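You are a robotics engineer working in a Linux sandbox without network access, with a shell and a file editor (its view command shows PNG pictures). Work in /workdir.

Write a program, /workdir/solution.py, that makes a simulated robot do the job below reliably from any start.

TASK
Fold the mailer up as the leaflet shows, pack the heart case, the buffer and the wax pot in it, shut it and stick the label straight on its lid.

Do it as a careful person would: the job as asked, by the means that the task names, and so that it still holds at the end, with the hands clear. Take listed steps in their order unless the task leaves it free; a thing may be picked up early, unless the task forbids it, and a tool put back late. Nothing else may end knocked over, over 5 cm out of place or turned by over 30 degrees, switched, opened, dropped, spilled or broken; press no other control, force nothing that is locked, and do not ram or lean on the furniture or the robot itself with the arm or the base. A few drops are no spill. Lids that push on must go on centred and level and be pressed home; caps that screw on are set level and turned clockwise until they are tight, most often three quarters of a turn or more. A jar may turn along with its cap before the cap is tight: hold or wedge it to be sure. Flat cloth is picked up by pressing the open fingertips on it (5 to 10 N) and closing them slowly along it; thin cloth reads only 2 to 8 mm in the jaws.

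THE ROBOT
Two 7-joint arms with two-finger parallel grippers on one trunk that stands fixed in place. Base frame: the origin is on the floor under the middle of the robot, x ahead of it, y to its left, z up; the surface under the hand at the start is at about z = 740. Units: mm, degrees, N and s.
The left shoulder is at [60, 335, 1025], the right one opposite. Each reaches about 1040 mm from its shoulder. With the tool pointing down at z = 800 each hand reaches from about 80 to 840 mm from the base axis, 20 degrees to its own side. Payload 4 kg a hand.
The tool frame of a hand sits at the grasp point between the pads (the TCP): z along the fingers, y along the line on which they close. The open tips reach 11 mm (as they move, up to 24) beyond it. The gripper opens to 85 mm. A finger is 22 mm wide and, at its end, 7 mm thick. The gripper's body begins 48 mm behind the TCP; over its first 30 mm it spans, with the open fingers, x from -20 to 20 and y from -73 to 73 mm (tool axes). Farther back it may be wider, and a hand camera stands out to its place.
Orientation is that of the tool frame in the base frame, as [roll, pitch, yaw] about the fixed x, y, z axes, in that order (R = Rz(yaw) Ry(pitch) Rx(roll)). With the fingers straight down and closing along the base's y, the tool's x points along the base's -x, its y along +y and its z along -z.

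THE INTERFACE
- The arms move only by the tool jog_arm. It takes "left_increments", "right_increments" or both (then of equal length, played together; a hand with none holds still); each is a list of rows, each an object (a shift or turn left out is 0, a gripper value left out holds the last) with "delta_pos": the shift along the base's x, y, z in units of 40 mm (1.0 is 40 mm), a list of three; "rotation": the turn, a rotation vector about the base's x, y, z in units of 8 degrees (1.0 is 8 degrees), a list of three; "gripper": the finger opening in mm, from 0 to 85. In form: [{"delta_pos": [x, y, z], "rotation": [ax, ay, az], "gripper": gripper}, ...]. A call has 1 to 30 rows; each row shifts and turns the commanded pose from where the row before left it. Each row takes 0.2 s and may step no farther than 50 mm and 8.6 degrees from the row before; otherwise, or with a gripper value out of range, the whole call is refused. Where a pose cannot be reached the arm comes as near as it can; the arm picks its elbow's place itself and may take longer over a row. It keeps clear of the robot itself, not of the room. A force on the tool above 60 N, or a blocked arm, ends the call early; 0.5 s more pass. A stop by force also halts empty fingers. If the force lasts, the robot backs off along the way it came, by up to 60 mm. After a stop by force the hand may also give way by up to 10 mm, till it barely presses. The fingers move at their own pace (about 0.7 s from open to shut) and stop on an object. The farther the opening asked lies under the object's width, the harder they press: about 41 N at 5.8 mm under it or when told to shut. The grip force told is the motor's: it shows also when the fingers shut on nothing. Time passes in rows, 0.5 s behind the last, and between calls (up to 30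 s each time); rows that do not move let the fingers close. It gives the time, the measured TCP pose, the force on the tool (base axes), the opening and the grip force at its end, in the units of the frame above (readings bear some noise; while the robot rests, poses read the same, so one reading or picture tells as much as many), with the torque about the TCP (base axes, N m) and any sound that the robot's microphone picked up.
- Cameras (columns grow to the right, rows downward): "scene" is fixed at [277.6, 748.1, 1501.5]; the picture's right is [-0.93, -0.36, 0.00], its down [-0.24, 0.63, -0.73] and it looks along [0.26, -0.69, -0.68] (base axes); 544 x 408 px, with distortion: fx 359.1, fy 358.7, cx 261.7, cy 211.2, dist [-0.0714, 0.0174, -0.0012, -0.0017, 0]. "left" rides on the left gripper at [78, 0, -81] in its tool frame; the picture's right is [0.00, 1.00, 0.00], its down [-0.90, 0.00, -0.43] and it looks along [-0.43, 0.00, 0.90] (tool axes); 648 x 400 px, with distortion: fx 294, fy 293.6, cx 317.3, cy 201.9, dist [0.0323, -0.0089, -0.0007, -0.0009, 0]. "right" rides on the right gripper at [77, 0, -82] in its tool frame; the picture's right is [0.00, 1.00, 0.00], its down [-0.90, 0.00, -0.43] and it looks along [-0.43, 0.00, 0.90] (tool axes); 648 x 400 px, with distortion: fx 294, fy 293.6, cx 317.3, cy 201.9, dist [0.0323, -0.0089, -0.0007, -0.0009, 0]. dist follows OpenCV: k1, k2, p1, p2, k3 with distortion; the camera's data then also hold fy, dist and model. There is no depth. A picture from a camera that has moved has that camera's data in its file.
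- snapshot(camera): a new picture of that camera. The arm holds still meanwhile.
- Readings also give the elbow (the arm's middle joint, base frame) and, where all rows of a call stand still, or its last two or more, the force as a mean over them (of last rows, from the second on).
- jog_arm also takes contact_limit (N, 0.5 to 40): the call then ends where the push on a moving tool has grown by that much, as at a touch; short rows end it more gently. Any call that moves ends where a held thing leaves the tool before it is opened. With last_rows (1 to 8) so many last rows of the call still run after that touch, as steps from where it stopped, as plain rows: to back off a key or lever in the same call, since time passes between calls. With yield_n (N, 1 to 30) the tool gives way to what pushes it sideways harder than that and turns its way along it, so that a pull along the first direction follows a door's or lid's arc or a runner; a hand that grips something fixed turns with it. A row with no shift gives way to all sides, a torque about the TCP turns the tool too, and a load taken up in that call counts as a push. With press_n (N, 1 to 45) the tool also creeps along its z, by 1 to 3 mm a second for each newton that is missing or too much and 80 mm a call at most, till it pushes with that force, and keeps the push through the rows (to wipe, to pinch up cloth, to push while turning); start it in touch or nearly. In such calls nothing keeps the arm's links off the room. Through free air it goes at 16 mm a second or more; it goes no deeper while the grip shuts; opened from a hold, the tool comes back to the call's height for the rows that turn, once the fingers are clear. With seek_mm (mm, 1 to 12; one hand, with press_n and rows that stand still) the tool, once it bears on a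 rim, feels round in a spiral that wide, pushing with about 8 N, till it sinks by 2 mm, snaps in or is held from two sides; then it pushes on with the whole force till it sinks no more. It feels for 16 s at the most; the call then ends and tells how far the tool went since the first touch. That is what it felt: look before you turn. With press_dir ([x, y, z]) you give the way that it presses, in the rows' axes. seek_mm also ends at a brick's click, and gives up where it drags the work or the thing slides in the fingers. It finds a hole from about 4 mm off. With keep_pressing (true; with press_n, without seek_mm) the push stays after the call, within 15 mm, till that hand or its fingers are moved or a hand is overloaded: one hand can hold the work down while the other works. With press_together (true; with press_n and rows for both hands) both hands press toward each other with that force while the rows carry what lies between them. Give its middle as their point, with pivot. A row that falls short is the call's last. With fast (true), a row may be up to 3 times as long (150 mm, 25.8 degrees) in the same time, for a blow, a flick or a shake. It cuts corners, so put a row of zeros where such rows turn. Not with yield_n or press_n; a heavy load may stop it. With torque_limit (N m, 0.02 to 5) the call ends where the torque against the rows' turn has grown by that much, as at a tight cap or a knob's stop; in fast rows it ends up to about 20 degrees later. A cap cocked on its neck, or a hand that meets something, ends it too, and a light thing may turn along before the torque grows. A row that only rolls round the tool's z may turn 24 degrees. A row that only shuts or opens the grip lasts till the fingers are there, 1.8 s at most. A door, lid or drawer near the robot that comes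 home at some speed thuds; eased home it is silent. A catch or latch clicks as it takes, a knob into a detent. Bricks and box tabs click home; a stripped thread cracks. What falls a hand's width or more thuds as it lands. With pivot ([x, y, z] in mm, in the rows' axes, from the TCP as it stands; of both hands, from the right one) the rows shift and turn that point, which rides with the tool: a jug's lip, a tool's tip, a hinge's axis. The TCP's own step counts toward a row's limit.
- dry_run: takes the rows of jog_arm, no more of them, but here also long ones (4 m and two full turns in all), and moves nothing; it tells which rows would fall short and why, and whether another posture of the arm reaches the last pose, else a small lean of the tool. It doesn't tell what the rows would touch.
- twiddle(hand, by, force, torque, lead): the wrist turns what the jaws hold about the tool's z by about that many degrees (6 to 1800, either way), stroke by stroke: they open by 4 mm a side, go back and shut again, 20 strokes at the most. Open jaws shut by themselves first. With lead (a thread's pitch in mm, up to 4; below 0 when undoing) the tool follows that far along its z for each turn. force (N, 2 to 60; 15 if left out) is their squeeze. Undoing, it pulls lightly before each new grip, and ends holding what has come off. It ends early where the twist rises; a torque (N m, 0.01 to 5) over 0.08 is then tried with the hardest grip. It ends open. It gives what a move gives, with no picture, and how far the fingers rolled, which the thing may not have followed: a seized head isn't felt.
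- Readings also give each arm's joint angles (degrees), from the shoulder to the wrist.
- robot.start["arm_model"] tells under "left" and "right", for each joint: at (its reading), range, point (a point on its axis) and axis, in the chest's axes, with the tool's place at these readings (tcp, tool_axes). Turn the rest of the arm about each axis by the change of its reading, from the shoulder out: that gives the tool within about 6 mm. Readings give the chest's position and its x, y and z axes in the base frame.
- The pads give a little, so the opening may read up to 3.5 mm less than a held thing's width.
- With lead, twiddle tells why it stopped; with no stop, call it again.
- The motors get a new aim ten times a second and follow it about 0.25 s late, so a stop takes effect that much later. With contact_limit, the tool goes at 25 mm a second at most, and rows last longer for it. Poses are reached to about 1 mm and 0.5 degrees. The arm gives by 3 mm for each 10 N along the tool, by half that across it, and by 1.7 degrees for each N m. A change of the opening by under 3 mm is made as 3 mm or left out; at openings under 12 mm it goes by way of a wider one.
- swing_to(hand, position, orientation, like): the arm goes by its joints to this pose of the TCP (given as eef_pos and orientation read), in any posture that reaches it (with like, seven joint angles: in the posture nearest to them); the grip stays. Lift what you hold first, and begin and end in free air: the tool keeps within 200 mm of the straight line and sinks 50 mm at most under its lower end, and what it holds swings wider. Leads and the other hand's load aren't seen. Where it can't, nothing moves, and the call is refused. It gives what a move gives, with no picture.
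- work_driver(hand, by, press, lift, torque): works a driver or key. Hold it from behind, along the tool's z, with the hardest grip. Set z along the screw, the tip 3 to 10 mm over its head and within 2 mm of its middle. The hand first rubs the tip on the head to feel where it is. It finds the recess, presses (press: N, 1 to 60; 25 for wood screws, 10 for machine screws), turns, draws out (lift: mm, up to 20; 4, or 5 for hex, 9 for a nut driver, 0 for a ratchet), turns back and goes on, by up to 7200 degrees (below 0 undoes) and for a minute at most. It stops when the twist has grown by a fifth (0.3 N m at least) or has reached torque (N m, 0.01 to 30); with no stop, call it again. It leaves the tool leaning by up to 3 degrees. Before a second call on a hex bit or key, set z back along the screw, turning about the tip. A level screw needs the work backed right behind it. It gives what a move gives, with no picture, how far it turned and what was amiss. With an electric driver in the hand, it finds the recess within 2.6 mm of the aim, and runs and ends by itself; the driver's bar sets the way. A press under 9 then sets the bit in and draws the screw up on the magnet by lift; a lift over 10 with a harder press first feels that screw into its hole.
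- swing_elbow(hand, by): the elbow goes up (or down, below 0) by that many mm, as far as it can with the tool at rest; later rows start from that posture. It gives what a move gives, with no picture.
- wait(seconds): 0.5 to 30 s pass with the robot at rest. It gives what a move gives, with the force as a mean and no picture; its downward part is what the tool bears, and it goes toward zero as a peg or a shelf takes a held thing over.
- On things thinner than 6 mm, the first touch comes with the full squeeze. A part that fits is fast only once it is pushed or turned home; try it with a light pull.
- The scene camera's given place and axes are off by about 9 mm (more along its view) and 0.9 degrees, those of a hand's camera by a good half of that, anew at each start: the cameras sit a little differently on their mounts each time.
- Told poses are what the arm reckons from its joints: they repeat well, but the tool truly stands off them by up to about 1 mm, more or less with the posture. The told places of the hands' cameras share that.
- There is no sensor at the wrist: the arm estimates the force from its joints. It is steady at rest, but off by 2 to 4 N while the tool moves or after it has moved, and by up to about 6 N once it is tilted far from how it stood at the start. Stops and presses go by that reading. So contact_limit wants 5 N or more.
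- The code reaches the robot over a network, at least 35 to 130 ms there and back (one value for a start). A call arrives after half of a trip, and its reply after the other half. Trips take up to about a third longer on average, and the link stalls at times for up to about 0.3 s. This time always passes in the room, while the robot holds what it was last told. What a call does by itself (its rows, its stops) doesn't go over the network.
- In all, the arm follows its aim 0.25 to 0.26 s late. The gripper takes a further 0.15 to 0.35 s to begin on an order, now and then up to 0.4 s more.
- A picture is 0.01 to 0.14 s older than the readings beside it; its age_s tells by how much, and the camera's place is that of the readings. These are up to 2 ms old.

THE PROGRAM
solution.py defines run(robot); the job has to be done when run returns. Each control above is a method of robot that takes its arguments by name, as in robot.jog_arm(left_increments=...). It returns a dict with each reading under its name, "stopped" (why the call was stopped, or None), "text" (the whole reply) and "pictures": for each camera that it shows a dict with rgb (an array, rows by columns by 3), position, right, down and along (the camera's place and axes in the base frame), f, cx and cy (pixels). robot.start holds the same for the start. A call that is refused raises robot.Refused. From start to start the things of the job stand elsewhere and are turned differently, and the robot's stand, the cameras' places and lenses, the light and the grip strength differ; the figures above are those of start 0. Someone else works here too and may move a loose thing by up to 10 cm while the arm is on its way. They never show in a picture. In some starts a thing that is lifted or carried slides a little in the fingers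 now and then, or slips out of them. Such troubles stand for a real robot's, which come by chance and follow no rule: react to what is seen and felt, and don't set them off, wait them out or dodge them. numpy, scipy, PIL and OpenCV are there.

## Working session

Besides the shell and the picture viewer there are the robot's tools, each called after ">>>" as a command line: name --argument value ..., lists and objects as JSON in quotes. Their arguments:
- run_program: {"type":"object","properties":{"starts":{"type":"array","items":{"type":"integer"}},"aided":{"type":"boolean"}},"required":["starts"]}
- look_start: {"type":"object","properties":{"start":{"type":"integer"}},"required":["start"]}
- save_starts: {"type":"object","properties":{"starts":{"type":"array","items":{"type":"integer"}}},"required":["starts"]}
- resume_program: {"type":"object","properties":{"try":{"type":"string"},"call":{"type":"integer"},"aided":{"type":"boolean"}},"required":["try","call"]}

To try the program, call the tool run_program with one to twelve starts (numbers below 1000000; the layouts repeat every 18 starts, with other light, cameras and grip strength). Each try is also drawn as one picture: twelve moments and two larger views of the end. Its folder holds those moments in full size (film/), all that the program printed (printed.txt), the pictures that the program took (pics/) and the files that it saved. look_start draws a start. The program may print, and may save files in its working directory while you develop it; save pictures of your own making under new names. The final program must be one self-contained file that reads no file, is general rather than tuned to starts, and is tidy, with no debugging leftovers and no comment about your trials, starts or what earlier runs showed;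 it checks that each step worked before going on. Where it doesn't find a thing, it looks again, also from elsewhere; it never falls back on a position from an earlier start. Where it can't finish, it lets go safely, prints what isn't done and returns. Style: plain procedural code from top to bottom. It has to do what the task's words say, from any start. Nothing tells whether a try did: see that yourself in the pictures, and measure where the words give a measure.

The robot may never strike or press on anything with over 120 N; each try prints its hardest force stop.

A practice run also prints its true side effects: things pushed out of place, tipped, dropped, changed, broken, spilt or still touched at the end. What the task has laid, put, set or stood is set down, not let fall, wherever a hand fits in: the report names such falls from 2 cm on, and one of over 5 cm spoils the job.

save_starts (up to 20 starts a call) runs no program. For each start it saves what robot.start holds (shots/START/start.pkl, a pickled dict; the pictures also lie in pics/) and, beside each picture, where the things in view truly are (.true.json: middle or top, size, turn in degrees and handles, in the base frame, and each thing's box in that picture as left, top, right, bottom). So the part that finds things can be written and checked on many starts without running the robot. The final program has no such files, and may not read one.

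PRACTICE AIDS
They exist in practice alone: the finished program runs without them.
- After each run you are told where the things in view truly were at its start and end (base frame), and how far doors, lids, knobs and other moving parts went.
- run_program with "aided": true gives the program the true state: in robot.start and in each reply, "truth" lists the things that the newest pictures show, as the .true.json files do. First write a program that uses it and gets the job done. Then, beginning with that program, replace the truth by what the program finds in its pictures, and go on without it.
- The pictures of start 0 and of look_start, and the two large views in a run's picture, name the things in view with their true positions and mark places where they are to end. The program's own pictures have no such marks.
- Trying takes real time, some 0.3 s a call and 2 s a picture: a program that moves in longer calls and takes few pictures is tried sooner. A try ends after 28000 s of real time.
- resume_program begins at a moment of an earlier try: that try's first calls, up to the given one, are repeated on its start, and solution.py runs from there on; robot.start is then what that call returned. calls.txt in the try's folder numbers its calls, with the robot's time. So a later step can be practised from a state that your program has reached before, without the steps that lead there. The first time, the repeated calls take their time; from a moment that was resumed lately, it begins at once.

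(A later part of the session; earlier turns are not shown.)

>>> run_program --starts '[0,2,5,9,11,12,14,17]' --aided true

```text
start 0: the program crashed; ended at 7 s after 5 calls; force stops 0; side effects: none; picture: runs/067_start0/film.png
truly, at the start (base frame, mm): mailer middle [517.0, -25.0, 741.0], turned -106.0 degrees; heart case middle [440.0, 416.0, 748.0], turned 170.0 degrees; mailer inside top [520.0, -26.0, 743.0], turned -106.0 degrees; buffer middle [646.0, 325.0, 748.0], turned 115.0 degrees; wax pot middle [730.0, 192.0, 748.0], turned 25.0 degrees; label middle [691.0, -386.0, 815.0], turned -65.0 degrees; mailer right outer wall middle [478.0, -155.0, 741.0], turned to -0.0 degrees (shut 90.0, open 0.0); mailer right wall top middle [467.0, -194.0, 741.0], turned to 0.0 degrees (shut 90.0, open 0.0); mailer right back ear middle [573.0, -168.0, 741.0], turned to 0.0 degrees (shut 90.0, open 0.0); mailer right inner wall middle [455.0, -233.0, 741.0], turned to 0.0 degrees (shut 90.0, open 0.0); mailer right front ear middle [391.0, -114.0, 741.0], turned to -0.0 degrees (shut 90.0, open 0.0); mailer back wall middle [609.0, -52.0, 741.0], turned to -0.0 degrees (shut 90.0, open 0.0); mailer right lid wing middle [667.0, -189.0, 741.0], turned to 0.0 degrees (shut 90.0, open 0.0); mailer left front ear middle [460.0, 119.0, 741.0], turned to -0.0 degrees (shut 90.0, open 0.0); mailer front wall middle [424.0, 2.0, 741.0], turned to -0.0 degrees (shut 90.0, open 0.0); mailer lid middle [700.0, -79.0, 741.0], turned to -0.0 degrees (shut 90.0, open 0.0)
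truly, at the end (base frame, mm): mailer middle [517.0, -25.0, 741.0], turned -106.0 degrees; heart case middle [440.0, 416.0, 748.0], turned 170.0 degrees; mailer inside top [520.0, -26.0, 743.0], turned -106.0 degrees; buffer middle [646.0, 325.0, 748.0], turned 115.0 degrees; wax pot middle [730.0, 192.0, 748.0], turned 25.0 degrees; label middle [691.0, -386.0, 815.0], turned -65.0 degrees; mailer left outer wall middle [555.0, 106.0, 741.0], turned to -0.0 degrees (shut 90.0, open 0.0); mailer right inner wall middle [455.0, -233.0, 741.0], turned to 0.0 degrees (shut 90.0, open 0.0); mailer left wall top middle [567.0, 145.0, 741.0], turned to 0.0 degrees (shut 90.0, open 0.0); mailer left back ear middle [642.0, 65.0, 741.0], turned to 0.0 degrees (shut 90.0, open 0.0); mailer right wall top middle [467.0, -194.0, 741.0], turned to 0.0 degrees (shut 90.0, open 0.0); mailer left inner wall middle [578.0, 183.0, 741.0], turned to 0.0 degrees (shut 90.0, open 0.0); mailer left front ear middle [460.0, 119.0, 741.0], turned to -0.0 degrees (shut 90.0, open 0.0); mailer right outer wall middle [478.0, -155.0, 741.0], turned to -0.0 degrees (shut 90.0, open 0.0); mailer back wall middle [609.0, -52.0, 741.0], turned to -0.0 degrees (shut 90.0, open 0.0); mailer right back ear middle [573.0, -168.0, 741.0], turned to 0.0 degrees (shut 90.0, open 0.0)
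truly, parts that move: mailer right outer wall turns from 90 (shut) to 0 (open) degrees: -0 at the start, -0 to -0 on the way, -0 at the end; mailer right wall top turns from 90 (shut) to 0 (open) degrees: 0 at the start, 0 to 0 on the way, 0 at the end; mailer right back ear turns from 90 (shut) to 0 (open) degrees: 0 at the start, 0 to 0 on the way, 0 at the end; mailer right inner wall turns from 90 (shut) to 0 (open) degrees: 0 at the start, 0 to 0 on the way, 0 at the end; mailer right front ear turns from 90 (shut) to 0 (open) degrees: -0 at the start, -0 to -0 on the way, -0 at the end; mailer back wall turns from 90 (shut) to 0 (open) degrees: -0 at the start, -0 to -0 on the way, -0 at the end; mailer right lid wing turns from 90 (shut) to 0 (open) degrees: 0 at the start, 0 to 0 on the way, 0 at the end; mailer left front ear turns from 90 (shut) to 0 (open) degrees: -0 at the start, -0 to -0 on the way, -0 at the end
Traceback (most recent call last):
  File "solution.py", line 253, in run
    move(left=at(60,60,280,R()*lean(25,0,90),g=85),right=at(20,-210,280,R()*rz(90),g=85))
    ~~~~^^^^^^^^^^^^^^^^^^^^^^^^^^^^^^^^^^^^^^^^^^^^^^^^^^^^^^^^^^^^^^^^^^^^^^^^^^^^^^^^^
  File "solution.py", line 166, in move
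    raise Trouble(f"the {hand} hand did not get to its place")
<run_path>.Trouble: the left hand did not get to its place

start 2: the program crashed; ended at 9 s after 5 calls; force stops 0; side effects: none; picture: runs/067_start2/film.png
truly, at the start (base frame, mm): mailer middle [528.0, -87.0, 742.0], turned -125.0 degrees; heart case middle [661.0, 343.0, 748.0], turned -104.0 degrees; mailer inside top [532.0, -90.0, 743.0], turned -125.0 degrees; buffer middle [494.0, 338.0, 748.0], turned 61.0 degrees; wax pot middle [576.0, 238.0, 748.0], turned -113.0 degrees; label middle [596.0, -393.0, 815.0], turned -104.0 degrees; mailer right outer wall middle [451.0, -199.0, 742.0], turned to -0.0 degrees (shut 90.0, open 0.0); mailer right back ear middle [537.0, -241.0, 742.0], turned to -0.0 degrees (shut 90.0, open 0.0); mailer right wall top middle [427.0, -233.0, 741.0], turned to 0.0 degrees (shut 90.0, open 0.0); mailer back wall middle [608.0, -142.0, 742.0], turned to 0.0 degrees (shut 90.0, open 0.0); mailer right inner wall middle [404.0, -266.0, 741.0], turned to 0.0 degrees (shut 90.0, open 0.0); mailer right front ear middle [381.0, -133.0, 742.0], turned to -0.0 degrees (shut 90.0, open 0.0); mailer right lid wing middle [620.0, -291.0, 741.0], turned to -0.0 degrees (shut 90.0, open 0.0); mailer front wall middle [449.0, -32.0, 742.0], turned to -0.0 degrees (shut 90.0, open 0.0); mailer lid middle [686.0, -197.0, 742.0], turned to -0.0 degrees (shut 90.0, open 0.0); mailer left front ear middle [519.0, 67.0, 741.0], turned to 0.0 degrees (shut 90.0, open 0.0)
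truly, at the end (base frame, mm): mailer middle [528.0, -87.0, 742.0], turned -125.0 degrees; heart case middle [661.0, 343.0, 748.0], turned -104.0 degrees; mailer inside top [532.0, -90.0, 743.0], turned -125.0 degrees; buffer middle [494.0, 338.0, 748.0], turned 61.0 degrees; wax pot middle [576.0, 238.0, 748.0], turned -113.0 degrees; label middle [596.0, -393.0, 815.0], turned -104.0 degrees; mailer left outer wall middle [606.0, 24.0, 742.0], turned to 0.0 degrees (shut 90.0, open 0.0); mailer right inner wall middle [404.0, -266.0, 741.0], turned to 0.0 degrees (shut 90.0, open 0.0); mailer right wall top middle [427.0, -233.0, 741.0], turned to 0.0 degrees (shut 90.0, open 0.0); mailer left back ear middle [676.0, -42.0, 741.0], turned to 0.0 degrees (shut 90.0, open 0.0); mailer left wall top middle [629.0, 58.0, 742.0], turned to 0.0 degrees (shut 90.0, open 0.0); mailer right outer wall middle [451.0, -199.0, 742.0], turned to -0.0 degrees (shut 90.0, open 0.0); mailer back wall middle [608.0, -142.0, 742.0], turned to 0.0 degrees (shut 90.0, open 0.0); mailer left front ear middle [519.0, 67.0, 741.0], turned to 0.0 degrees (shut 90.0, open 0.0); mailer right back ear middle [537.0, -241.0, 742.0], turned to -0.0 degrees (shut 90.0, open 0.0); mailer left inner wall middle [652.0, 91.0, 742.0], turned to 0.0 degrees (shut 90.0, open 0.0)
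truly, parts that move: mailer right outer wall turns from 90 (shut) to 0 (open) degrees: -0 at the start, -0 to -0 on the way, -0 at the end; mailer right back ear turns from 90 (shut) to 0 (open) degrees: -0 at the start, -0 to -0 on the way, -0 at the end; mailer right wall top turns from 90 (shut) to 0 (open) degrees: 0 at the start, 0 to 0 on the way, 0 at the end; mailer back wall turns from 90 (shut) to 0 (open) degrees: 0 at the start, 0 to 0 on the way, 0 at the end; mailer right inner wall turns from 90 (shut) to 0 (open) degrees: 0 at the start, 0 to 0 on the way, 0 at the end; mailer right front ear turns from 90 (shut) to 0 (open) degrees: -0 at the start, -0 to -0 on the way, -0 at the end; mailer right lid wing turns from 90 (shut) to 0 (open) degrees: -0 at the start, -0 to -0 on the way, -0 at the end; mailer front wall turns from 90 (shut) to 0 (open) degrees: -0 at the start, -0 to -0 on the way, -0 at the end
Traceback (most recent call last):
  File "solution.py", line 253, in run
    move(left=at(60,60,280,R()*lean(25,0,90),g=85),right=at(20,-210,280,R()*rz(90),g=85))
    ~~~~^^^^^^^^^^^^^^^^^^^^^^^^^^^^^^^^^^^^^^^^^^^^^^^^^^^^^^^^^^^^^^^^^^^^^^^^^^^^^^^^^
  File "solution.py", line 166, in move
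    raise Trouble(f"the {hand} hand did not get to its place")
<run_path>.Trouble: the left hand did not get to its place

start 5: the program crashed; ended at 8 s after 5 calls; force stops 0; side effects: none; picture: runs/067_start5/film.png
truly, at the start (base frame, mm): mailer middle [488.0, 28.0, 741.0], turned -68.0 degrees; heart case middle [530.0, 355.0, 748.0], turned -172.0 degrees; mailer inside top [492.0, 30.0, 743.0], turned -68.0 degrees; buffer middle [654.0, 406.0, 748.0], turned -48.0 degrees; wax pot middle [362.0, 319.0, 748.0], turned -11.0 degrees; label middle [629.0, -342.0, 815.0], turned -52.0 degrees; mailer right front ear middle [444.0, -120.0, 741.0], turned to -0.0 degrees (shut 90.0, open 0.0); mailer right outer wall middle [538.0, -98.0, 741.0], turned to -0.0 degrees (shut 90.0, open 0.0); mailer left inner wall middle [408.0, 230.0, 741.0], turned to 0.0 degrees (shut 90.0, open 0.0); mailer front wall middle [398.0, -7.0, 741.0], turned to -0.0 degrees (shut 90.0, open 0.0); mailer left back ear middle [532.0, 176.0, 741.0], turned to 0.0 degrees (shut 90.0, open 0.0); mailer right wall top middle [553.0, -136.0, 741.0], turned to 0.0 degrees (shut 90.0, open 0.0); mailer left lid wing middle [623.0, 206.0, 741.0], turned to 0.0 degrees (shut 90.0, open 0.0); mailer left wall top middle [423.0, 193.0, 741.0], turned to 0.0 degrees (shut 90.0, open 0.0); mailer right inner wall middle [568.0, -174.0, 741.0], turned to 0.0 degrees (shut 90.0, open 0.0); mailer left outer wall middle [438.0, 155.0, 741.0], turned to -0.0 degrees (shut 90.0, open 0.0)
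truly, at the end (base frame, mm): mailer middle [488.0, 28.0, 741.0], turned -68.0 degrees; heart case middle [530.0, 355.0, 748.0], turned -172.0 degrees; mailer inside top [492.0, 30.0, 743.0], turned -68.0 degrees; buffer middle [654.0, 406.0, 748.0], turned -48.0 degrees; wax pot middle [362.0, 319.0, 748.0], turned -11.0 degrees; label middle [629.0, -342.0, 815.0], turned -52.0 degrees; mailer left back ear middle [532.0, 176.0, 741.0], turned to 0.0 degrees (shut 90.0, open 0.0); mailer left outer wall middle [438.0, 155.0, 741.0], turned to -0.0 degrees (shut 90.0, open 0.0); mailer right inner wall middle [568.0, -174.0, 741.0], turned to 0.0 degrees (shut 90.0, open 0.0); mailer left wall top middle [423.0, 193.0, 741.0], turned to 0.0 degrees (shut 90.0, open 0.0); label feeder middle [658.0, -319.0, 777.0], turned -52.0 degrees; mailer right wall top middle [553.0, -136.0, 741.0], turned to 0.0 degrees (shut 90.0, open 0.0); mailer left inner wall middle [408.0, 230.0, 741.0], turned to 0.0 degrees (shut 90.0, open 0.0); mailer back wall middle [578.0, 64.0, 741.0], turned to -0.0 degrees (shut 90.0, open 0.0); mailer left lid wing middle [623.0, 206.0, 741.0], turned to 0.0 degrees (shut 90.0, open 0.0); mailer right outer wall middle [538.0, -98.0, 741.0], turned to -0.0 degrees (shut 90.0, open 0.0)
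truly, parts that move: mailer right front ear turns from 90 (shut) to 0 (open) degrees: -0 at the start, -0 to -0 on the way, -0 at the end; mailer right outer wall turns from 90 (shut) to 0 (open) degrees: -0 at the start, -0 to -0 on the way, -0 at the end; mailer left inner wall turns from 90 (shut) to 0 (open) degrees: 0 at the start, 0 to 0 on the way, 0 at the end; mailer front wall turns from 90 (shut) to 0 (open) degrees: -0 at the start, -0 to -0 on the way, -0 at the end; mailer left back ear turns from 90 (shut) to 0 (open) degrees: 0 at the start, 0 to 0 on the way, 0 at the end; mailer right wall top turns from 90 (shut) to 0 (open) degrees: 0 at the start, 0 to 0 on the way, 0 at the end; mailer left lid wing turns from 90 (shut) to 0 (open) degrees: 0 at the start, 0 to 0 on the way, 0 at the end; mailer left wall top turns from 90 (shut) to 0 (open) degrees: 0 at the start, 0 to 0 on the way, 0 at the end
Traceback (most recent call last):
  File "solution.py", line 253, in run
    move(left=at(60,60,280,R()*lean(25,0,90),g=85),right=at(20,-210,280,R()*rz(90),g=85))
    ~~~~^^^^^^^^^^^^^^^^^^^^^^^^^^^^^^^^^^^^^^^^^^^^^^^^^^^^^^^^^^^^^^^^^^^^^^^^^^^^^^^^^
  File "solution.py", line 166, in move
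    raise Trouble(f"the {hand} hand did not get to its place")
<run_path>.Trouble: the left hand did not get to its place

start 9: the program crashed; ended at 23 s after 5 calls; force stops 0; side effects: none; picture: runs/067_start9/film.png
truly, at the start (base frame, mm): mailer middle [501.0, -23.0, 741.0], turned -101.0 degrees; heart case middle [708.0, 351.0, 748.0], turned -68.0 degrees; mailer inside top [505.0, -24.0, 743.0], turned -101.0 degrees; buffer middle [448.0, 313.0, 748.0], turned 167.0 degrees; wax pot middle [599.0, 272.0, 748.0], turned -38.0 degrees; label middle [613.0, -332.0, 815.0], turned -104.0 degrees; mailer right outer wall middle [476.0, -157.0, 741.0], turned to -0.0 degrees (shut 90.0, open 0.0); mailer right back ear middle [572.0, -160.0, 741.0], turned to 0.0 degrees (shut 90.0, open 0.0); mailer right wall top middle [468.0, -197.0, 741.0], turned to 0.0 degrees (shut 90.0, open 0.0); mailer right inner wall middle [460.0, -236.0, 741.0], turned to 0.0 degrees (shut 90.0, open 0.0); mailer right front ear middle [385.0, -124.0, 741.0], turned to -0.0 degrees (shut 90.0, open 0.0); mailer back wall middle [596.0, -41.0, 741.0], turned to -0.0 degrees (shut 90.0, open 0.0); mailer right lid wing middle [667.0, -172.0, 741.0], turned to 0.0 degrees (shut 90.0, open 0.0); label feeder middle [650.0, -340.0, 777.0], turned -104.0 degrees; mailer front wall middle [407.0, -5.0, 741.0], turned to -0.0 degrees (shut 90.0, open 0.0); mailer lid middle [689.0, -59.0, 741.0], turned to -0.0 degrees (shut 90.0, open 0.0)
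truly, at the end (base frame, mm): mailer middle [501.0, -23.0, 741.0], turned -101.0 degrees; heart case middle [708.0, 351.0, 748.0], turned -68.0 degrees; mailer inside top [505.0, -24.0, 743.0], turned -101.0 degrees; buffer middle [448.0, 313.0, 748.0], turned 167.0 degrees; wax pot middle [599.0, 272.0, 748.0], turned -38.0 degrees; label middle [613.0, -332.0, 815.0], turned -104.0 degrees; mailer left outer wall middle [527.0, 111.0, 741.0], turned to -0.0 degrees (shut 90.0, open 0.0); mailer right inner wall middle [460.0, -236.0, 741.0], turned to 0.0 degrees (shut 90.0, open 0.0); mailer left back ear middle [618.0, 78.0, 741.0], turned to 0.0 degrees (shut 90.0, open 0.0); mailer left wall top middle [535.0, 151.0, 741.0], turned to 0.0 degrees (shut 90.0, open 0.0); mailer right wall top middle [468.0, -197.0, 741.0], turned to 0.0 degrees (shut 90.0, open 0.0); mailer left inner wall middle [542.0, 190.0, 741.0], turned to 0.0 degrees (shut 90.0, open 0.0); mailer right outer wall middle [476.0, -157.0, 741.0], turned to -0.0 degrees (shut 90.0, open 0.0); mailer left front ear middle [431.0, 114.0, 741.0], turned to -0.0 degrees (shut 90.0, open 0.0); mailer back wall middle [596.0, -41.0, 741.0], turned to -0.0 degrees (shut 90.0, open 0.0); mailer right back ear middle [572.0, -160.0, 741.0], turned to 0.0 degrees (shut 90.0, open 0.0)
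truly, parts that move: mailer right outer wall turns from 90 (shut) to 0 (open) degrees: -0 at the start, -0 to -0 on the way, -0 at the end; mailer right back ear turns from 90 (shut) to 0 (open) degrees: 0 at the start, 0 to 0 on the way, 0 at the end; mailer right wall top turns from 90 (shut) to 0 (open) degrees: 0 at the start, 0 to 0 on the way, 0 at the end; mailer right inner wall turns from 90 (shut) to 0 (open) degrees: 0 at the start, 0 to 0 on the way, 0 at the end; mailer right front ear turns from 90 (shut) to 0 (open) degrees: -0 at the start, -0 to -0 on the way, -0 at the end; mailer back wall turns from 90 (shut) to 0 (open) degrees: -0 at the start, -0 to -0 on the way, -0 at the end; mailer right lid wing turns from 90 (shut) to 0 (open) degrees: 0 at the start, 0 to 0 on the way, 0 at the end; mailer front wall turns from 90 (shut) to 0 (open) degrees: -0 at the start, -0 to -0 on the way, -0 at the end
Traceback (most recent call last):
  File "solution.py", line 253, in run
    move(left=at(60,60,280,R()*lean(25,0,90),g=85),right=at(20,-210,280,R()*rz(90),g=85))
    ~~~~^^^^^^^^^^^^^^^^^^^^^^^^^^^^^^^^^^^^^^^^^^^^^^^^^^^^^^^^^^^^^^^^^^^^^^^^^^^^^^^^^
  File "solution.py", line 166, in move
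    raise Trouble(f"the {hand} hand did not get to its place")
<run_path>.Trouble: the left hand did not get to its place

start 11: the program crashed; ended at 24 s after 5 calls; force stops 0; side effects: none; picture: runs/067_start11/film.png
truly, at the start (base frame, mm): mailer middle [575.0, 139.0, 741.0], turned -86.0 degrees; heart case middle [710.0, 449.0, 748.0], turned -174.0 degrees; mailer inside top [579.0, 140.0, 743.0], turned -86.0 degrees; buffer middle [457.0, 309.0, 748.0], turned -162.0 degrees; wax pot middle [548.0, 467.0, 748.0], turned 55.0 degrees; label middle [782.0, -228.0, 815.0], turned -116.0 degrees; mailer right front ear middle [489.0, 11.0, 741.0], turned to -0.0 degrees (shut 90.0, open 0.0); mailer left inner wall middle [559.0, 356.0, 741.0], turned to 0.0 degrees (shut 90.0, open 0.0); mailer front wall middle [479.0, 132.0, 741.0], turned to -0.0 degrees (shut 90.0, open 0.0); mailer left wall top middle [562.0, 316.0, 741.0], turned to 0.0 degrees (shut 90.0, open 0.0); mailer right outer wall middle [585.0, 4.0, 741.0], turned to -0.0 degrees (shut 90.0, open 0.0); mailer left front ear middle [471.0, 254.0, 741.0], turned to -0.0 degrees (shut 90.0, open 0.0); mailer right wall top middle [588.0, -37.0, 741.0], turned to 0.0 degrees (shut 90.0, open 0.0); mailer left outer wall middle [565.0, 275.0, 741.0], turned to -0.0 degrees (shut 90.0, open 0.0); mailer right inner wall middle [591.0, -77.0, 741.0], turned to 0.0 degrees (shut 90.0, open 0.0); mailer left back ear middle [661.0, 267.0, 741.0], turned to 0.0 degrees (shut 90.0, open 0.0)
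truly, at the end (base frame, mm): mailer middle [575.0, 139.0, 741.0], turned -86.0 degrees; heart case middle [710.0, 449.0, 748.0], turned -174.0 degrees; mailer inside top [579.0, 140.0, 743.0], turned -86.0 degrees; buffer middle [457.0, 309.0, 748.0], turned -162.0 degrees; wax pot middle [548.0, 467.0, 748.0], turned 55.0 degrees; label middle [782.0, -228.0, 815.0], turned -116.0 degrees; mailer left outer wall middle [565.0, 275.0, 741.0], turned to -0.0 degrees (shut 90.0, open 0.0); mailer left wall top middle [562.0, 316.0, 741.0], turned to 0.0 degrees (shut 90.0, open 0.0); mailer left back ear middle [661.0, 267.0, 741.0], turned to 0.0 degrees (shut 90.0, open 0.0); mailer right inner wall middle [591.0, -77.0, 741.0], turned to 0.0 degrees (shut 90.0, open 0.0); mailer left front ear middle [471.0, 254.0, 741.0], turned to -0.0 degrees (shut 90.0, open 0.0); mailer left inner wall middle [559.0, 356.0, 741.0], turned to 0.0 degrees (shut 90.0, open 0.0); mailer back wall middle [671.0, 146.0, 741.0], turned to -0.0 degrees (shut 90.0, open 0.0); mailer right wall top middle [588.0, -37.0, 741.0], turned to 0.0 degrees (shut 90.0, open 0.0); mailer front wall middle [479.0, 132.0, 741.0], turned to -0.0 degrees (shut 90.0, open 0.0); mailer right outer wall middle [585.0, 4.0, 741.0], turned to -0.0 degrees (shut 90.0, open 0.0)
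truly, parts that move: mailer right front ear turns from 90 (shut) to 0 (open) degrees: -0 at the start, -0 to -0 on the way, -0 at the end; mailer left inner wall turns from 90 (shut) to 0 (open) degrees: 0 at the start, 0 to 0 on the way, 0 at the end; mailer front wall turns from 90 (shut) to 0 (open) degrees: -0 at the start, -0 to -0 on the way, -0 at the end; mailer left wall top turns from 90 (shut) to 0 (open) degrees: 0 at the start, 0 to 0 on the way, 0 at the end; mailer right outer wall turns from 90 (shut) to 0 (open) degrees: -0 at the start, -0 to -0 on the way, -0 at the end; mailer left front ear turns from 90 (shut) to 0 (open) degrees: -0 at the start, -0 to -0 on the way, -0 at the end; mailer right wall top turns from 90 (shut) to 0 (open) degrees: 0 at the start, 0 to 0 on the way, 0 at the end; mailer left outer wall turns from 90 (shut) to 0 (open) degrees: -0 at the start, -0 to -0 on the way, -0 at the end
Traceback (most recent call last):
  File "solution.py", line 253, in run
    move(left=at(60,60,280,R()*lean(25,0,90),g=85),right=at(20,-210,280,R()*rz(90),g=85))
    ~~~~^^^^^^^^^^^^^^^^^^^^^^^^^^^^^^^^^^^^^^^^^^^^^^^^^^^^^^^^^^^^^^^^^^^^^^^^^^^^^^^^^
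  File "solution.py", line 166, in move
    raise Trouble(f"the {hand} hand did not get to its place")
<run_path>.Trouble: the left hand did not get to its place

start 12: the program ran to its end; ended at 28 s after 10 calls; force stops 0; side effects: none; picture: runs/067_start12/film.png
truly, at the start (base frame, mm): mailer middle [462.0, 100.0, 741.0], turned -115.0 degrees; heart case middle [490.0, 559.0, 748.0], turned 96.0 degrees; mailer inside top [466.0, 98.0, 743.0], turned -115.0 degrees; buffer middle [626.0, 394.0, 748.0], turned -102.0 degrees; wax pot middle [709.0, 294.0, 748.0], turned -2.0 degrees; label middle [567.0, -284.0, 815.0], turned -74.0 degrees; mailer right wall top middle [387.0, -61.0, 741.0], turned to 0.0 degrees (shut 90.0, open 0.0); mailer right outer wall middle [405.0, -24.0, 741.0], turned to -0.0 degrees (shut 90.0, open 0.0); mailer right inner wall middle [370.0, -97.0, 741.0], turned to 0.0 degrees (shut 90.0, open 0.0); mailer right front ear middle [325.0, 30.0, 741.0], turned to -0.0 degrees (shut 90.0, open 0.0); mailer right back ear middle [497.0, -51.0, 741.0], turned to 0.0 degrees (shut 90.0, open 0.0); mailer front wall middle [375.0, 140.0, 741.0], turned to -0.0 degrees (shut 90.0, open 0.0); mailer back wall middle [550.0, 59.0, 741.0], turned to -0.0 degrees (shut 90.0, open 0.0); mailer right lid wing middle [587.0, -85.0, 741.0], turned to 0.0 degrees (shut 90.0, open 0.0); mailer left inner wall middle [554.0, 296.0, 741.0], turned to 0.0 degrees (shut 90.0, open 0.0); mailer left wall top middle [537.0, 260.0, 741.0], turned to 0.0 degrees (shut 90.0, open 0.0)
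truly, at the end (base frame, mm): mailer middle [462.0, 100.0, 741.0], turned -115.0 degrees; mailer inside top [466.0, 98.0, 743.0], turned -115.0 degrees; buffer middle [626.0, 394.0, 748.0], turned -102.0 degrees; wax pot middle [709.0, 294.0, 748.0], turned -2.0 degrees; label middle [567.0, -284.0, 815.0], turned -74.0 degrees; mailer left outer wall middle [520.0, 223.0, 741.0], turned to -0.0 degrees (shut 90.0, open 0.0); mailer right front ear middle [325.0, 30.0, 741.0], turned to -0.0 degrees (shut 90.0, open 0.0); mailer left back ear middle [600.0, 170.0, 741.0], turned to 0.0 degrees (shut 90.0, open 0.0); mailer left wall top middle [537.0, 260.0, 741.0], turned to 0.0 degrees (shut 90.0, open 0.0); mailer left inner wall middle [554.0, 296.0, 741.0], turned to 0.0 degrees (shut 90.0, open 0.0); mailer right outer wall middle [405.0, -24.0, 741.0], turned to -0.0 degrees (shut 90.0, open 0.0); mailer back wall middle [550.0, 59.0, 741.0], turned to -0.0 degrees (shut 90.0, open 0.0); mailer left front ear middle [427.0, 250.0, 741.0], turned to -0.0 degrees (shut 90.0, open 0.0); mailer right wall top middle [387.0, -61.0, 741.0], turned to 0.0 degrees (shut 90.0, open 0.0); mailer front wall middle [375.0, 140.0, 741.0], turned to -0.0 degrees (shut 90.0, open 0.0); mailer right inner wall middle [370.0, -97.0, 741.0], turned to 0.0 degrees (shut 90.0, open 0.0)
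truly, parts that move: mailer right wall top turns from 90 (shut) to 0 (open) degrees: 0 at the start, 0 to 0 on the way, 0 at the end; mailer right outer wall turns from 90 (shut) to 0 (open) degrees: -0 at the start, -0 to -0 on the way, -0 at the end; mailer right inner wall turns from 90 (shut) to 0 (open) degrees: 0 at the start, 0 to 0 on the way, 0 at the end; mailer right front ear turns from 90 (shut) to 0 (open) degrees: -0 at the start, -0 to -0 on the way, -0 at the end; mailer right back ear turns from 90 (shut) to 0 (open) degrees: 0 at the start, 0 to 0 on the way, 0 at the end; mailer front wall turns from 90 (shut) to 0 (open) degrees: -0 at the start, -0 to -0 on the way, -0 at the end; mailer back wall turns from 90 (shut) to 0 (open) degrees: -0 at the start, -0 to -0 on the way, -0 at the end; mailer right lid wing turns from 90 (shut) to 0 (open) degrees: 0 at the start, 0 to 0 on the way, 0 at the end

start 14: the program ran to its end; ended at 27 s after 10 calls; force stops 0; side effects: none; picture: runs/067_start14/film.png
truly, at the start (base frame, mm): mailer middle [467.0, 4.0, 741.0], turned -124.0 degrees; heart case middle [407.0, 350.0, 748.0], turned -125.0 degrees; mailer inside top [470.0, 2.0, 743.0], turned -124.0 degrees; buffer middle [324.0, 171.0, 748.0], turned -177.0 degrees; wax pot middle [527.0, 344.0, 748.0], turned 81.0 degrees; label middle [370.0, -426.0, 815.0], turned -90.0 degrees; mailer right back ear middle [479.0, -150.0, 741.0], turned to 0.0 degrees (shut 90.0, open 0.0); mailer right lid wing middle [563.0, -197.0, 741.0], turned to 0.0 degrees (shut 90.0, open 0.0); mailer back wall middle [548.0, -49.0, 741.0], turned to -0.0 degrees (shut 90.0, open 0.0); mailer lid middle [627.0, -102.0,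 741.0], turned to -0.0 degrees (shut 90.0, open 0.0); mailer right outer wall middle [392.0, -109.0, 741.0], turned to -0.0 degrees (shut 90.0, open 0.0); mailer right wall top middle [369.0, -143.0, 741.0], turned to 0.0 degrees (shut 90.0, open 0.0); mailer left inner wall middle [587.0, 185.0, 741.0], turned to 0.0 degrees (shut 90.0, open 0.0); mailer right inner wall middle [347.0, -177.0, 741.0], turned to 0.0 degrees (shut 90.0, open 0.0); mailer left wall top middle [565.0, 151.0, 741.0], turned to 0.0 degrees (shut 90.0, open 0.0); mailer tuck flap middle [703.0, -152.0, 741.0], turned to -0.0 degrees (shut 90.0, open 0.0)
truly, at the end (base frame, mm): mailer middle [467.0, 4.0, 741.0], turned -124.0 degrees; heart case middle [407.0, 350.0, 748.0], turned -125.0 degrees; mailer inside top [470.0, 2.0, 743.0], turned -124.0 degrees; buffer middle [324.0, 171.0, 748.0], turned -177.0 degrees; wax pot middle [527.0, 344.0, 748.0], turned 81.0 degrees; label middle [370.0, -426.0, 815.0], turned -90.0 degrees; mailer left outer wall middle [542.0, 117.0, 741.0], turned to -0.0 degrees (shut 90.0, open 0.0); mailer right front ear middle [321.0, -45.0, 741.0], turned to -0.0 degrees (shut 90.0, open 0.0); mailer left back ear middle [613.0, 53.0, 741.0], turned to 0.0 degrees (shut 90.0, open 0.0); mailer left wall top middle [565.0, 151.0, 741.0], turned to 0.0 degrees (shut 90.0, open 0.0); mailer left inner wall middle [587.0, 185.0, 741.0], turned to 0.0 degrees (shut 90.0, open 0.0); mailer right outer wall middle [392.0, -109.0, 741.0], turned to -0.0 degrees (shut 90.0, open 0.0); mailer back wall middle [548.0, -49.0, 741.0], turned to -0.0 degrees (shut 90.0, open 0.0); mailer left front ear middle [455.0, 158.0, 741.0], turned to -0.0 degrees (shut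 90.0, open 0.0); mailer right wall top middle [369.0, -143.0, 741.0], turned to 0.0 degrees (shut 90.0, open 0.0); mailer front wall middle [387.0, 57.0, 741.0], turned to -0.0 degrees (shut 90.0, open 0.0)
truly, parts that move: mailer right back ear turns from 90 (shut) to 0 (open) degrees: 0 at the start, 0 to 0 on the way, 0 at the end; mailer right lid wing turns from 90 (shut) to 0 (open) degrees: 0 at the start, 0 to 0 on the way, 0 at the end; mailer back wall turns from 90 (shut) to 0 (open) degrees: -0 at the start, -0 to -0 on the way, -0 at the end; mailer lid turns from 90 (shut) to 0 (open) degrees: -0 at the start, -0 to -0 on the way, -0 at the end; mailer right outer wall turns from 90 (shut) to 0 (open) degrees: -0 at the start, -0 to -0 on the way, -0 at the end; mailer right wall top turns from 90 (shut) to 0 (open) degrees: 0 at the start, 0 to 0 on the way, 0 at the end; mailer left inner wall turns from 90 (shut) to 0 (open) degrees: 0 at the start, 0 to 0 on the way, 0 at the end; mailer right inner wall turns from 90 (shut) to 0 (open) degrees: 0 at the start, 0 to 0 on the way, 0 at the end

start 17: the program ran to its end; ended at 28 s after 10 calls; force stops 0; side effects: none; picture: runs/067_start17/film.png
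truly, at the start (base frame, mm): mailer middle [481.0, 145.0, 741.0], turned -110.0 degrees; heart case middle [584.0, 468.0, 748.0], turned 149.0 degrees; mailer inside top [485.0, 144.0, 743.0], turned -110.0 degrees; buffer middle [711.0, 368.0, 748.0], turned 37.0 degrees; wax pot middle [467.0, 424.0, 748.0], turned -141.0 degrees; label middle [668.0, -149.0, 815.0], turned -114.0 degrees; mailer right wall top middle [422.0, -21.0, 741.0], turned to 0.0 degrees (shut 90.0, open 0.0); mailer right outer wall middle [436.0, 17.0, 741.0], turned to -0.0 degrees (shut 90.0, open 0.0); mailer right inner wall middle [408.0, -59.0, 741.0], turned to 0.0 degrees (shut 90.0, open 0.0); mailer right front ear middle [351.0, 63.0, 741.0], turned to -0.0 degrees (shut 90.0, open 0.0); mailer right back ear middle [530.0, -1.0, 741.0], turned to 0.0 degrees (shut 90.0, open 0.0); mailer front wall middle [390.0, 178.0, 741.0], turned to -0.0 degrees (shut 90.0, open 0.0); mailer left inner wall middle [554.0, 350.0, 741.0], turned to 0.0 degrees (shut 90.0, open 0.0); mailer left front ear middle [432.0, 292.0, 741.0], turned to -0.0 degrees (shut 90.0, open 0.0); mailer back wall middle [572.0, 113.0, 741.0], turned to -0.0 degrees (shut 90.0, open 0.0); mailer left wall top middle [540.0, 312.0, 741.0], turned to 0.0 degrees (shut 90.0, open 0.0)
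truly, at the end (base frame, mm): mailer middle [481.0, 145.0, 741.0], turned -110.0 degrees; heart case middle [584.0, 468.0, 748.0], turned 149.0 degrees; mailer inside top [485.0, 144.0, 743.0], turned -110.0 degrees; buffer middle [711.0, 368.0, 748.0], turned 37.0 degrees; wax pot middle [467.0, 424.0, 748.0], turned -141.0 degrees; label middle [668.0, -149.0, 815.0], turned -114.0 degrees; mailer left outer wall middle [527.0, 274.0, 741.0], turned to -0.0 degrees (shut 90.0, open 0.0); mailer right front ear middle [351.0, 63.0, 741.0], turned to -0.0 degrees (shut 90.0, open 0.0); mailer left back ear middle [611.0, 228.0, 741.0], turned to 0.0 degrees (shut 90.0, open 0.0); mailer left wall top middle [540.0, 312.0, 741.0], turned to 0.0 degrees (shut 90.0, open 0.0); mailer left inner wall middle [554.0, 350.0, 741.0], turned to 0.0 degrees (shut 90.0, open 0.0); mailer right outer wall middle [436.0, 17.0, 741.0], turned to -0.0 degrees (shut 90.0, open 0.0); mailer back wall middle [572.0, 113.0, 741.0], turned to -0.0 degrees (shut 90.0, open 0.0); mailer left front ear middle [432.0, 292.0, 741.0], turned to -0.0 degrees (shut 90.0, open 0.0); mailer right wall top middle [422.0, -21.0, 741.0], turned to 0.0 degrees (shut 90.0, open 0.0); mailer front wall middle [390.0, 178.0, 741.0], turned to -0.0 degrees (shut 90.0, open 0.0)
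truly, parts that move: mailer right wall top turns from 90 (shut) to 0 (open) degrees: 0 at the start, 0 to 0 on the way, 0 at the end; mailer right outer wall turns from 90 (shut) to 0 (open) degrees: -0 at the start, -0 to -0 on the way, -0 at the end; mailer right inner wall turns from 90 (shut) to 0 (open) degrees: 0 at the start, 0 to 0 on the way, 0 at the end; mailer right front ear turns from 90 (shut) to 0 (open) degrees: -0 at the start, -0 to -0 on the way, -0 at the end; mailer right back ear turns from 90 (shut) to 0 (open) degrees: 0 at the start, 0 to 0 on the way, 0 at the end; mailer front wall turns from 90 (shut) to 0 (open) degrees: -0 at the start, -0 to -0 on the way, -0 at the end; mailer left inner wall turns from 90 (shut) to 0 (open) degrees: 0 at the start, 0 to 0 on the way, 0 at the end; mailer left front ear turns from 90 (shut) to 0 (open) degrees: -0 at the start, -0 to -0 on the way, -0 at the end
```

```bash
cd /workdir; for s in 0 2 5 11 12; do grep -v pic runs/067_start$s/log.txt | cut -c1-230 | tail -n +3 | grep -v '^#[12] '; done
```

```text
   J [-24,10,-28,89,4,83,175][119,363,1440] [-26,10,-31,88,5,83,175][122,-366,1439]
#5 t7 run: L[18.8,102.4,289.3] g85.1 F[1,2,-2] R[14.7,-234.6,293.7] g85.1 F[0,0,2] gap221/285 |[517,-25,741]-16/0 
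   J [6,35,-19,65,-10,77,86][296,311,1372] [-28,66,-120,88,64,118,175][390,-521,1203]
   !! right hand out of reach, approached as far as the arm can: row 10 (row 10: joint 6, 7 at its end (1 is at the shoulder); short by 8.0 mm and 6.0 degrees) | left joints allow a turn about the tool's z of: [130.0, -280.0] | ri
   J [-25,10,-30,89,5,83,175][120,364,1440] [-25,10,-30,89,5,82,175][119,-365,1440]
#5 t9 run: L[27.7,78.2,284.1] g85.2 F[-1,-2,-1] R[25.6,-217.3,289.8] g85.2 F[1,-2,-1] gap188/255 |[528,-87,742]-35/0 
   J [17,43,-16,51,-10,78,71][336,250,1332] [-33,66,-124,96,59,117,176][372,-552,1201]
   !! right hand out of reach, approached as far as the arm can: row 11 (row 11: joint 6, 7 at its end (1 is at the shoulder); short by 6.0 mm and 7.0 degrees) | left joints allow a turn about the tool's z of: [120.0, -260.0] | ri
   J [-24,10,-29,89,5,83,175][121,364,1440] [-24,10,-29,89,5,83,175][120,-364,1440]
#5 t8 run: L[59.2,120.8,294.7] g85.0 F[0,-1,1] R[-50.4,-242.6,299.2] g85.0 F[0,-3,-2] gap274/326 |[488,28,741]22/0 
   J [-6,24,-22,81,-11,76,102][228,355,1410] [-19,65,-113,73,70,117,175][413,-466,1209]
   !! right hand out of reach, approached as far as the arm can: row 9 (row 9: joint 6, 7 at its end (1 is at the shoulder); short by 20.0 mm and 8.0 degrees) | left joints allow a turn about the tool's z of: [140.0, -300.0] | rig
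   J [-22,10,-27,89,4,83,175][121,362,1440] [-24,10,-29,89,5,83,175][121,-364,1440]
#5 t24 run: L[11.4,94.9,295.0] g85.1 F[-1,-1,-2] R[-46.7,-292.9,299.1] g85.1 F[-1,0,0] gap278/332 |[575,139,741]4/0 
   J [-10,34,-18,64,-9,86,109][292,378,1373] [-10,65,-110,65,73,117,175][431,-407,1209]
   !! right hand out of reach, approached as far as the arm can: row 9 (row 9: joint 6, 7 at its end (1 is at the shoulder); short by 27.0 mm and 8.0 degrees) | left joints allow a turn about the tool's z of: [110.0, -310.0] | rig
   J [-23,10,-27,89,4,83,176][121,362,1440] [-24,10,-28,89,5,83,175][120,-363,1440]
#5 t24 run: L[59.8,59.6,279.7] g85.1 F[-3,-1,0] R[20.6,-210.4,281.0] g85.1 F[0,1,-2] gap176/237 |[462,100,741]-25/0 
   J [-3,27,-16,80,-18,69,84][251,345,1400] [-8,61,-112,92,58,108,176][418,-395,1236]
   !! left joints allow a turn about the tool's z of: [150.0, -280.0] | right joints allow a turn about the tool's z of: [360.0, 0.0]
#8 t28 run: L[40.0,109.7,229.7] g85.1 F[1,0,1] R[-121.1,-129.8,230.4] g85.1 F[-1,0,0] gap175/200 |[462,100,741]-25/0 
   J [-1,18,-3,107,-38,40,29][190,338,1425] [13,46,-83,92,46,84,80][353,-273,1322]
   !! left joints allow a turn about the tool's z of: [240.0, -220.0] | right joints allow a turn about the tool's z of: [300.0, -110.0]
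```

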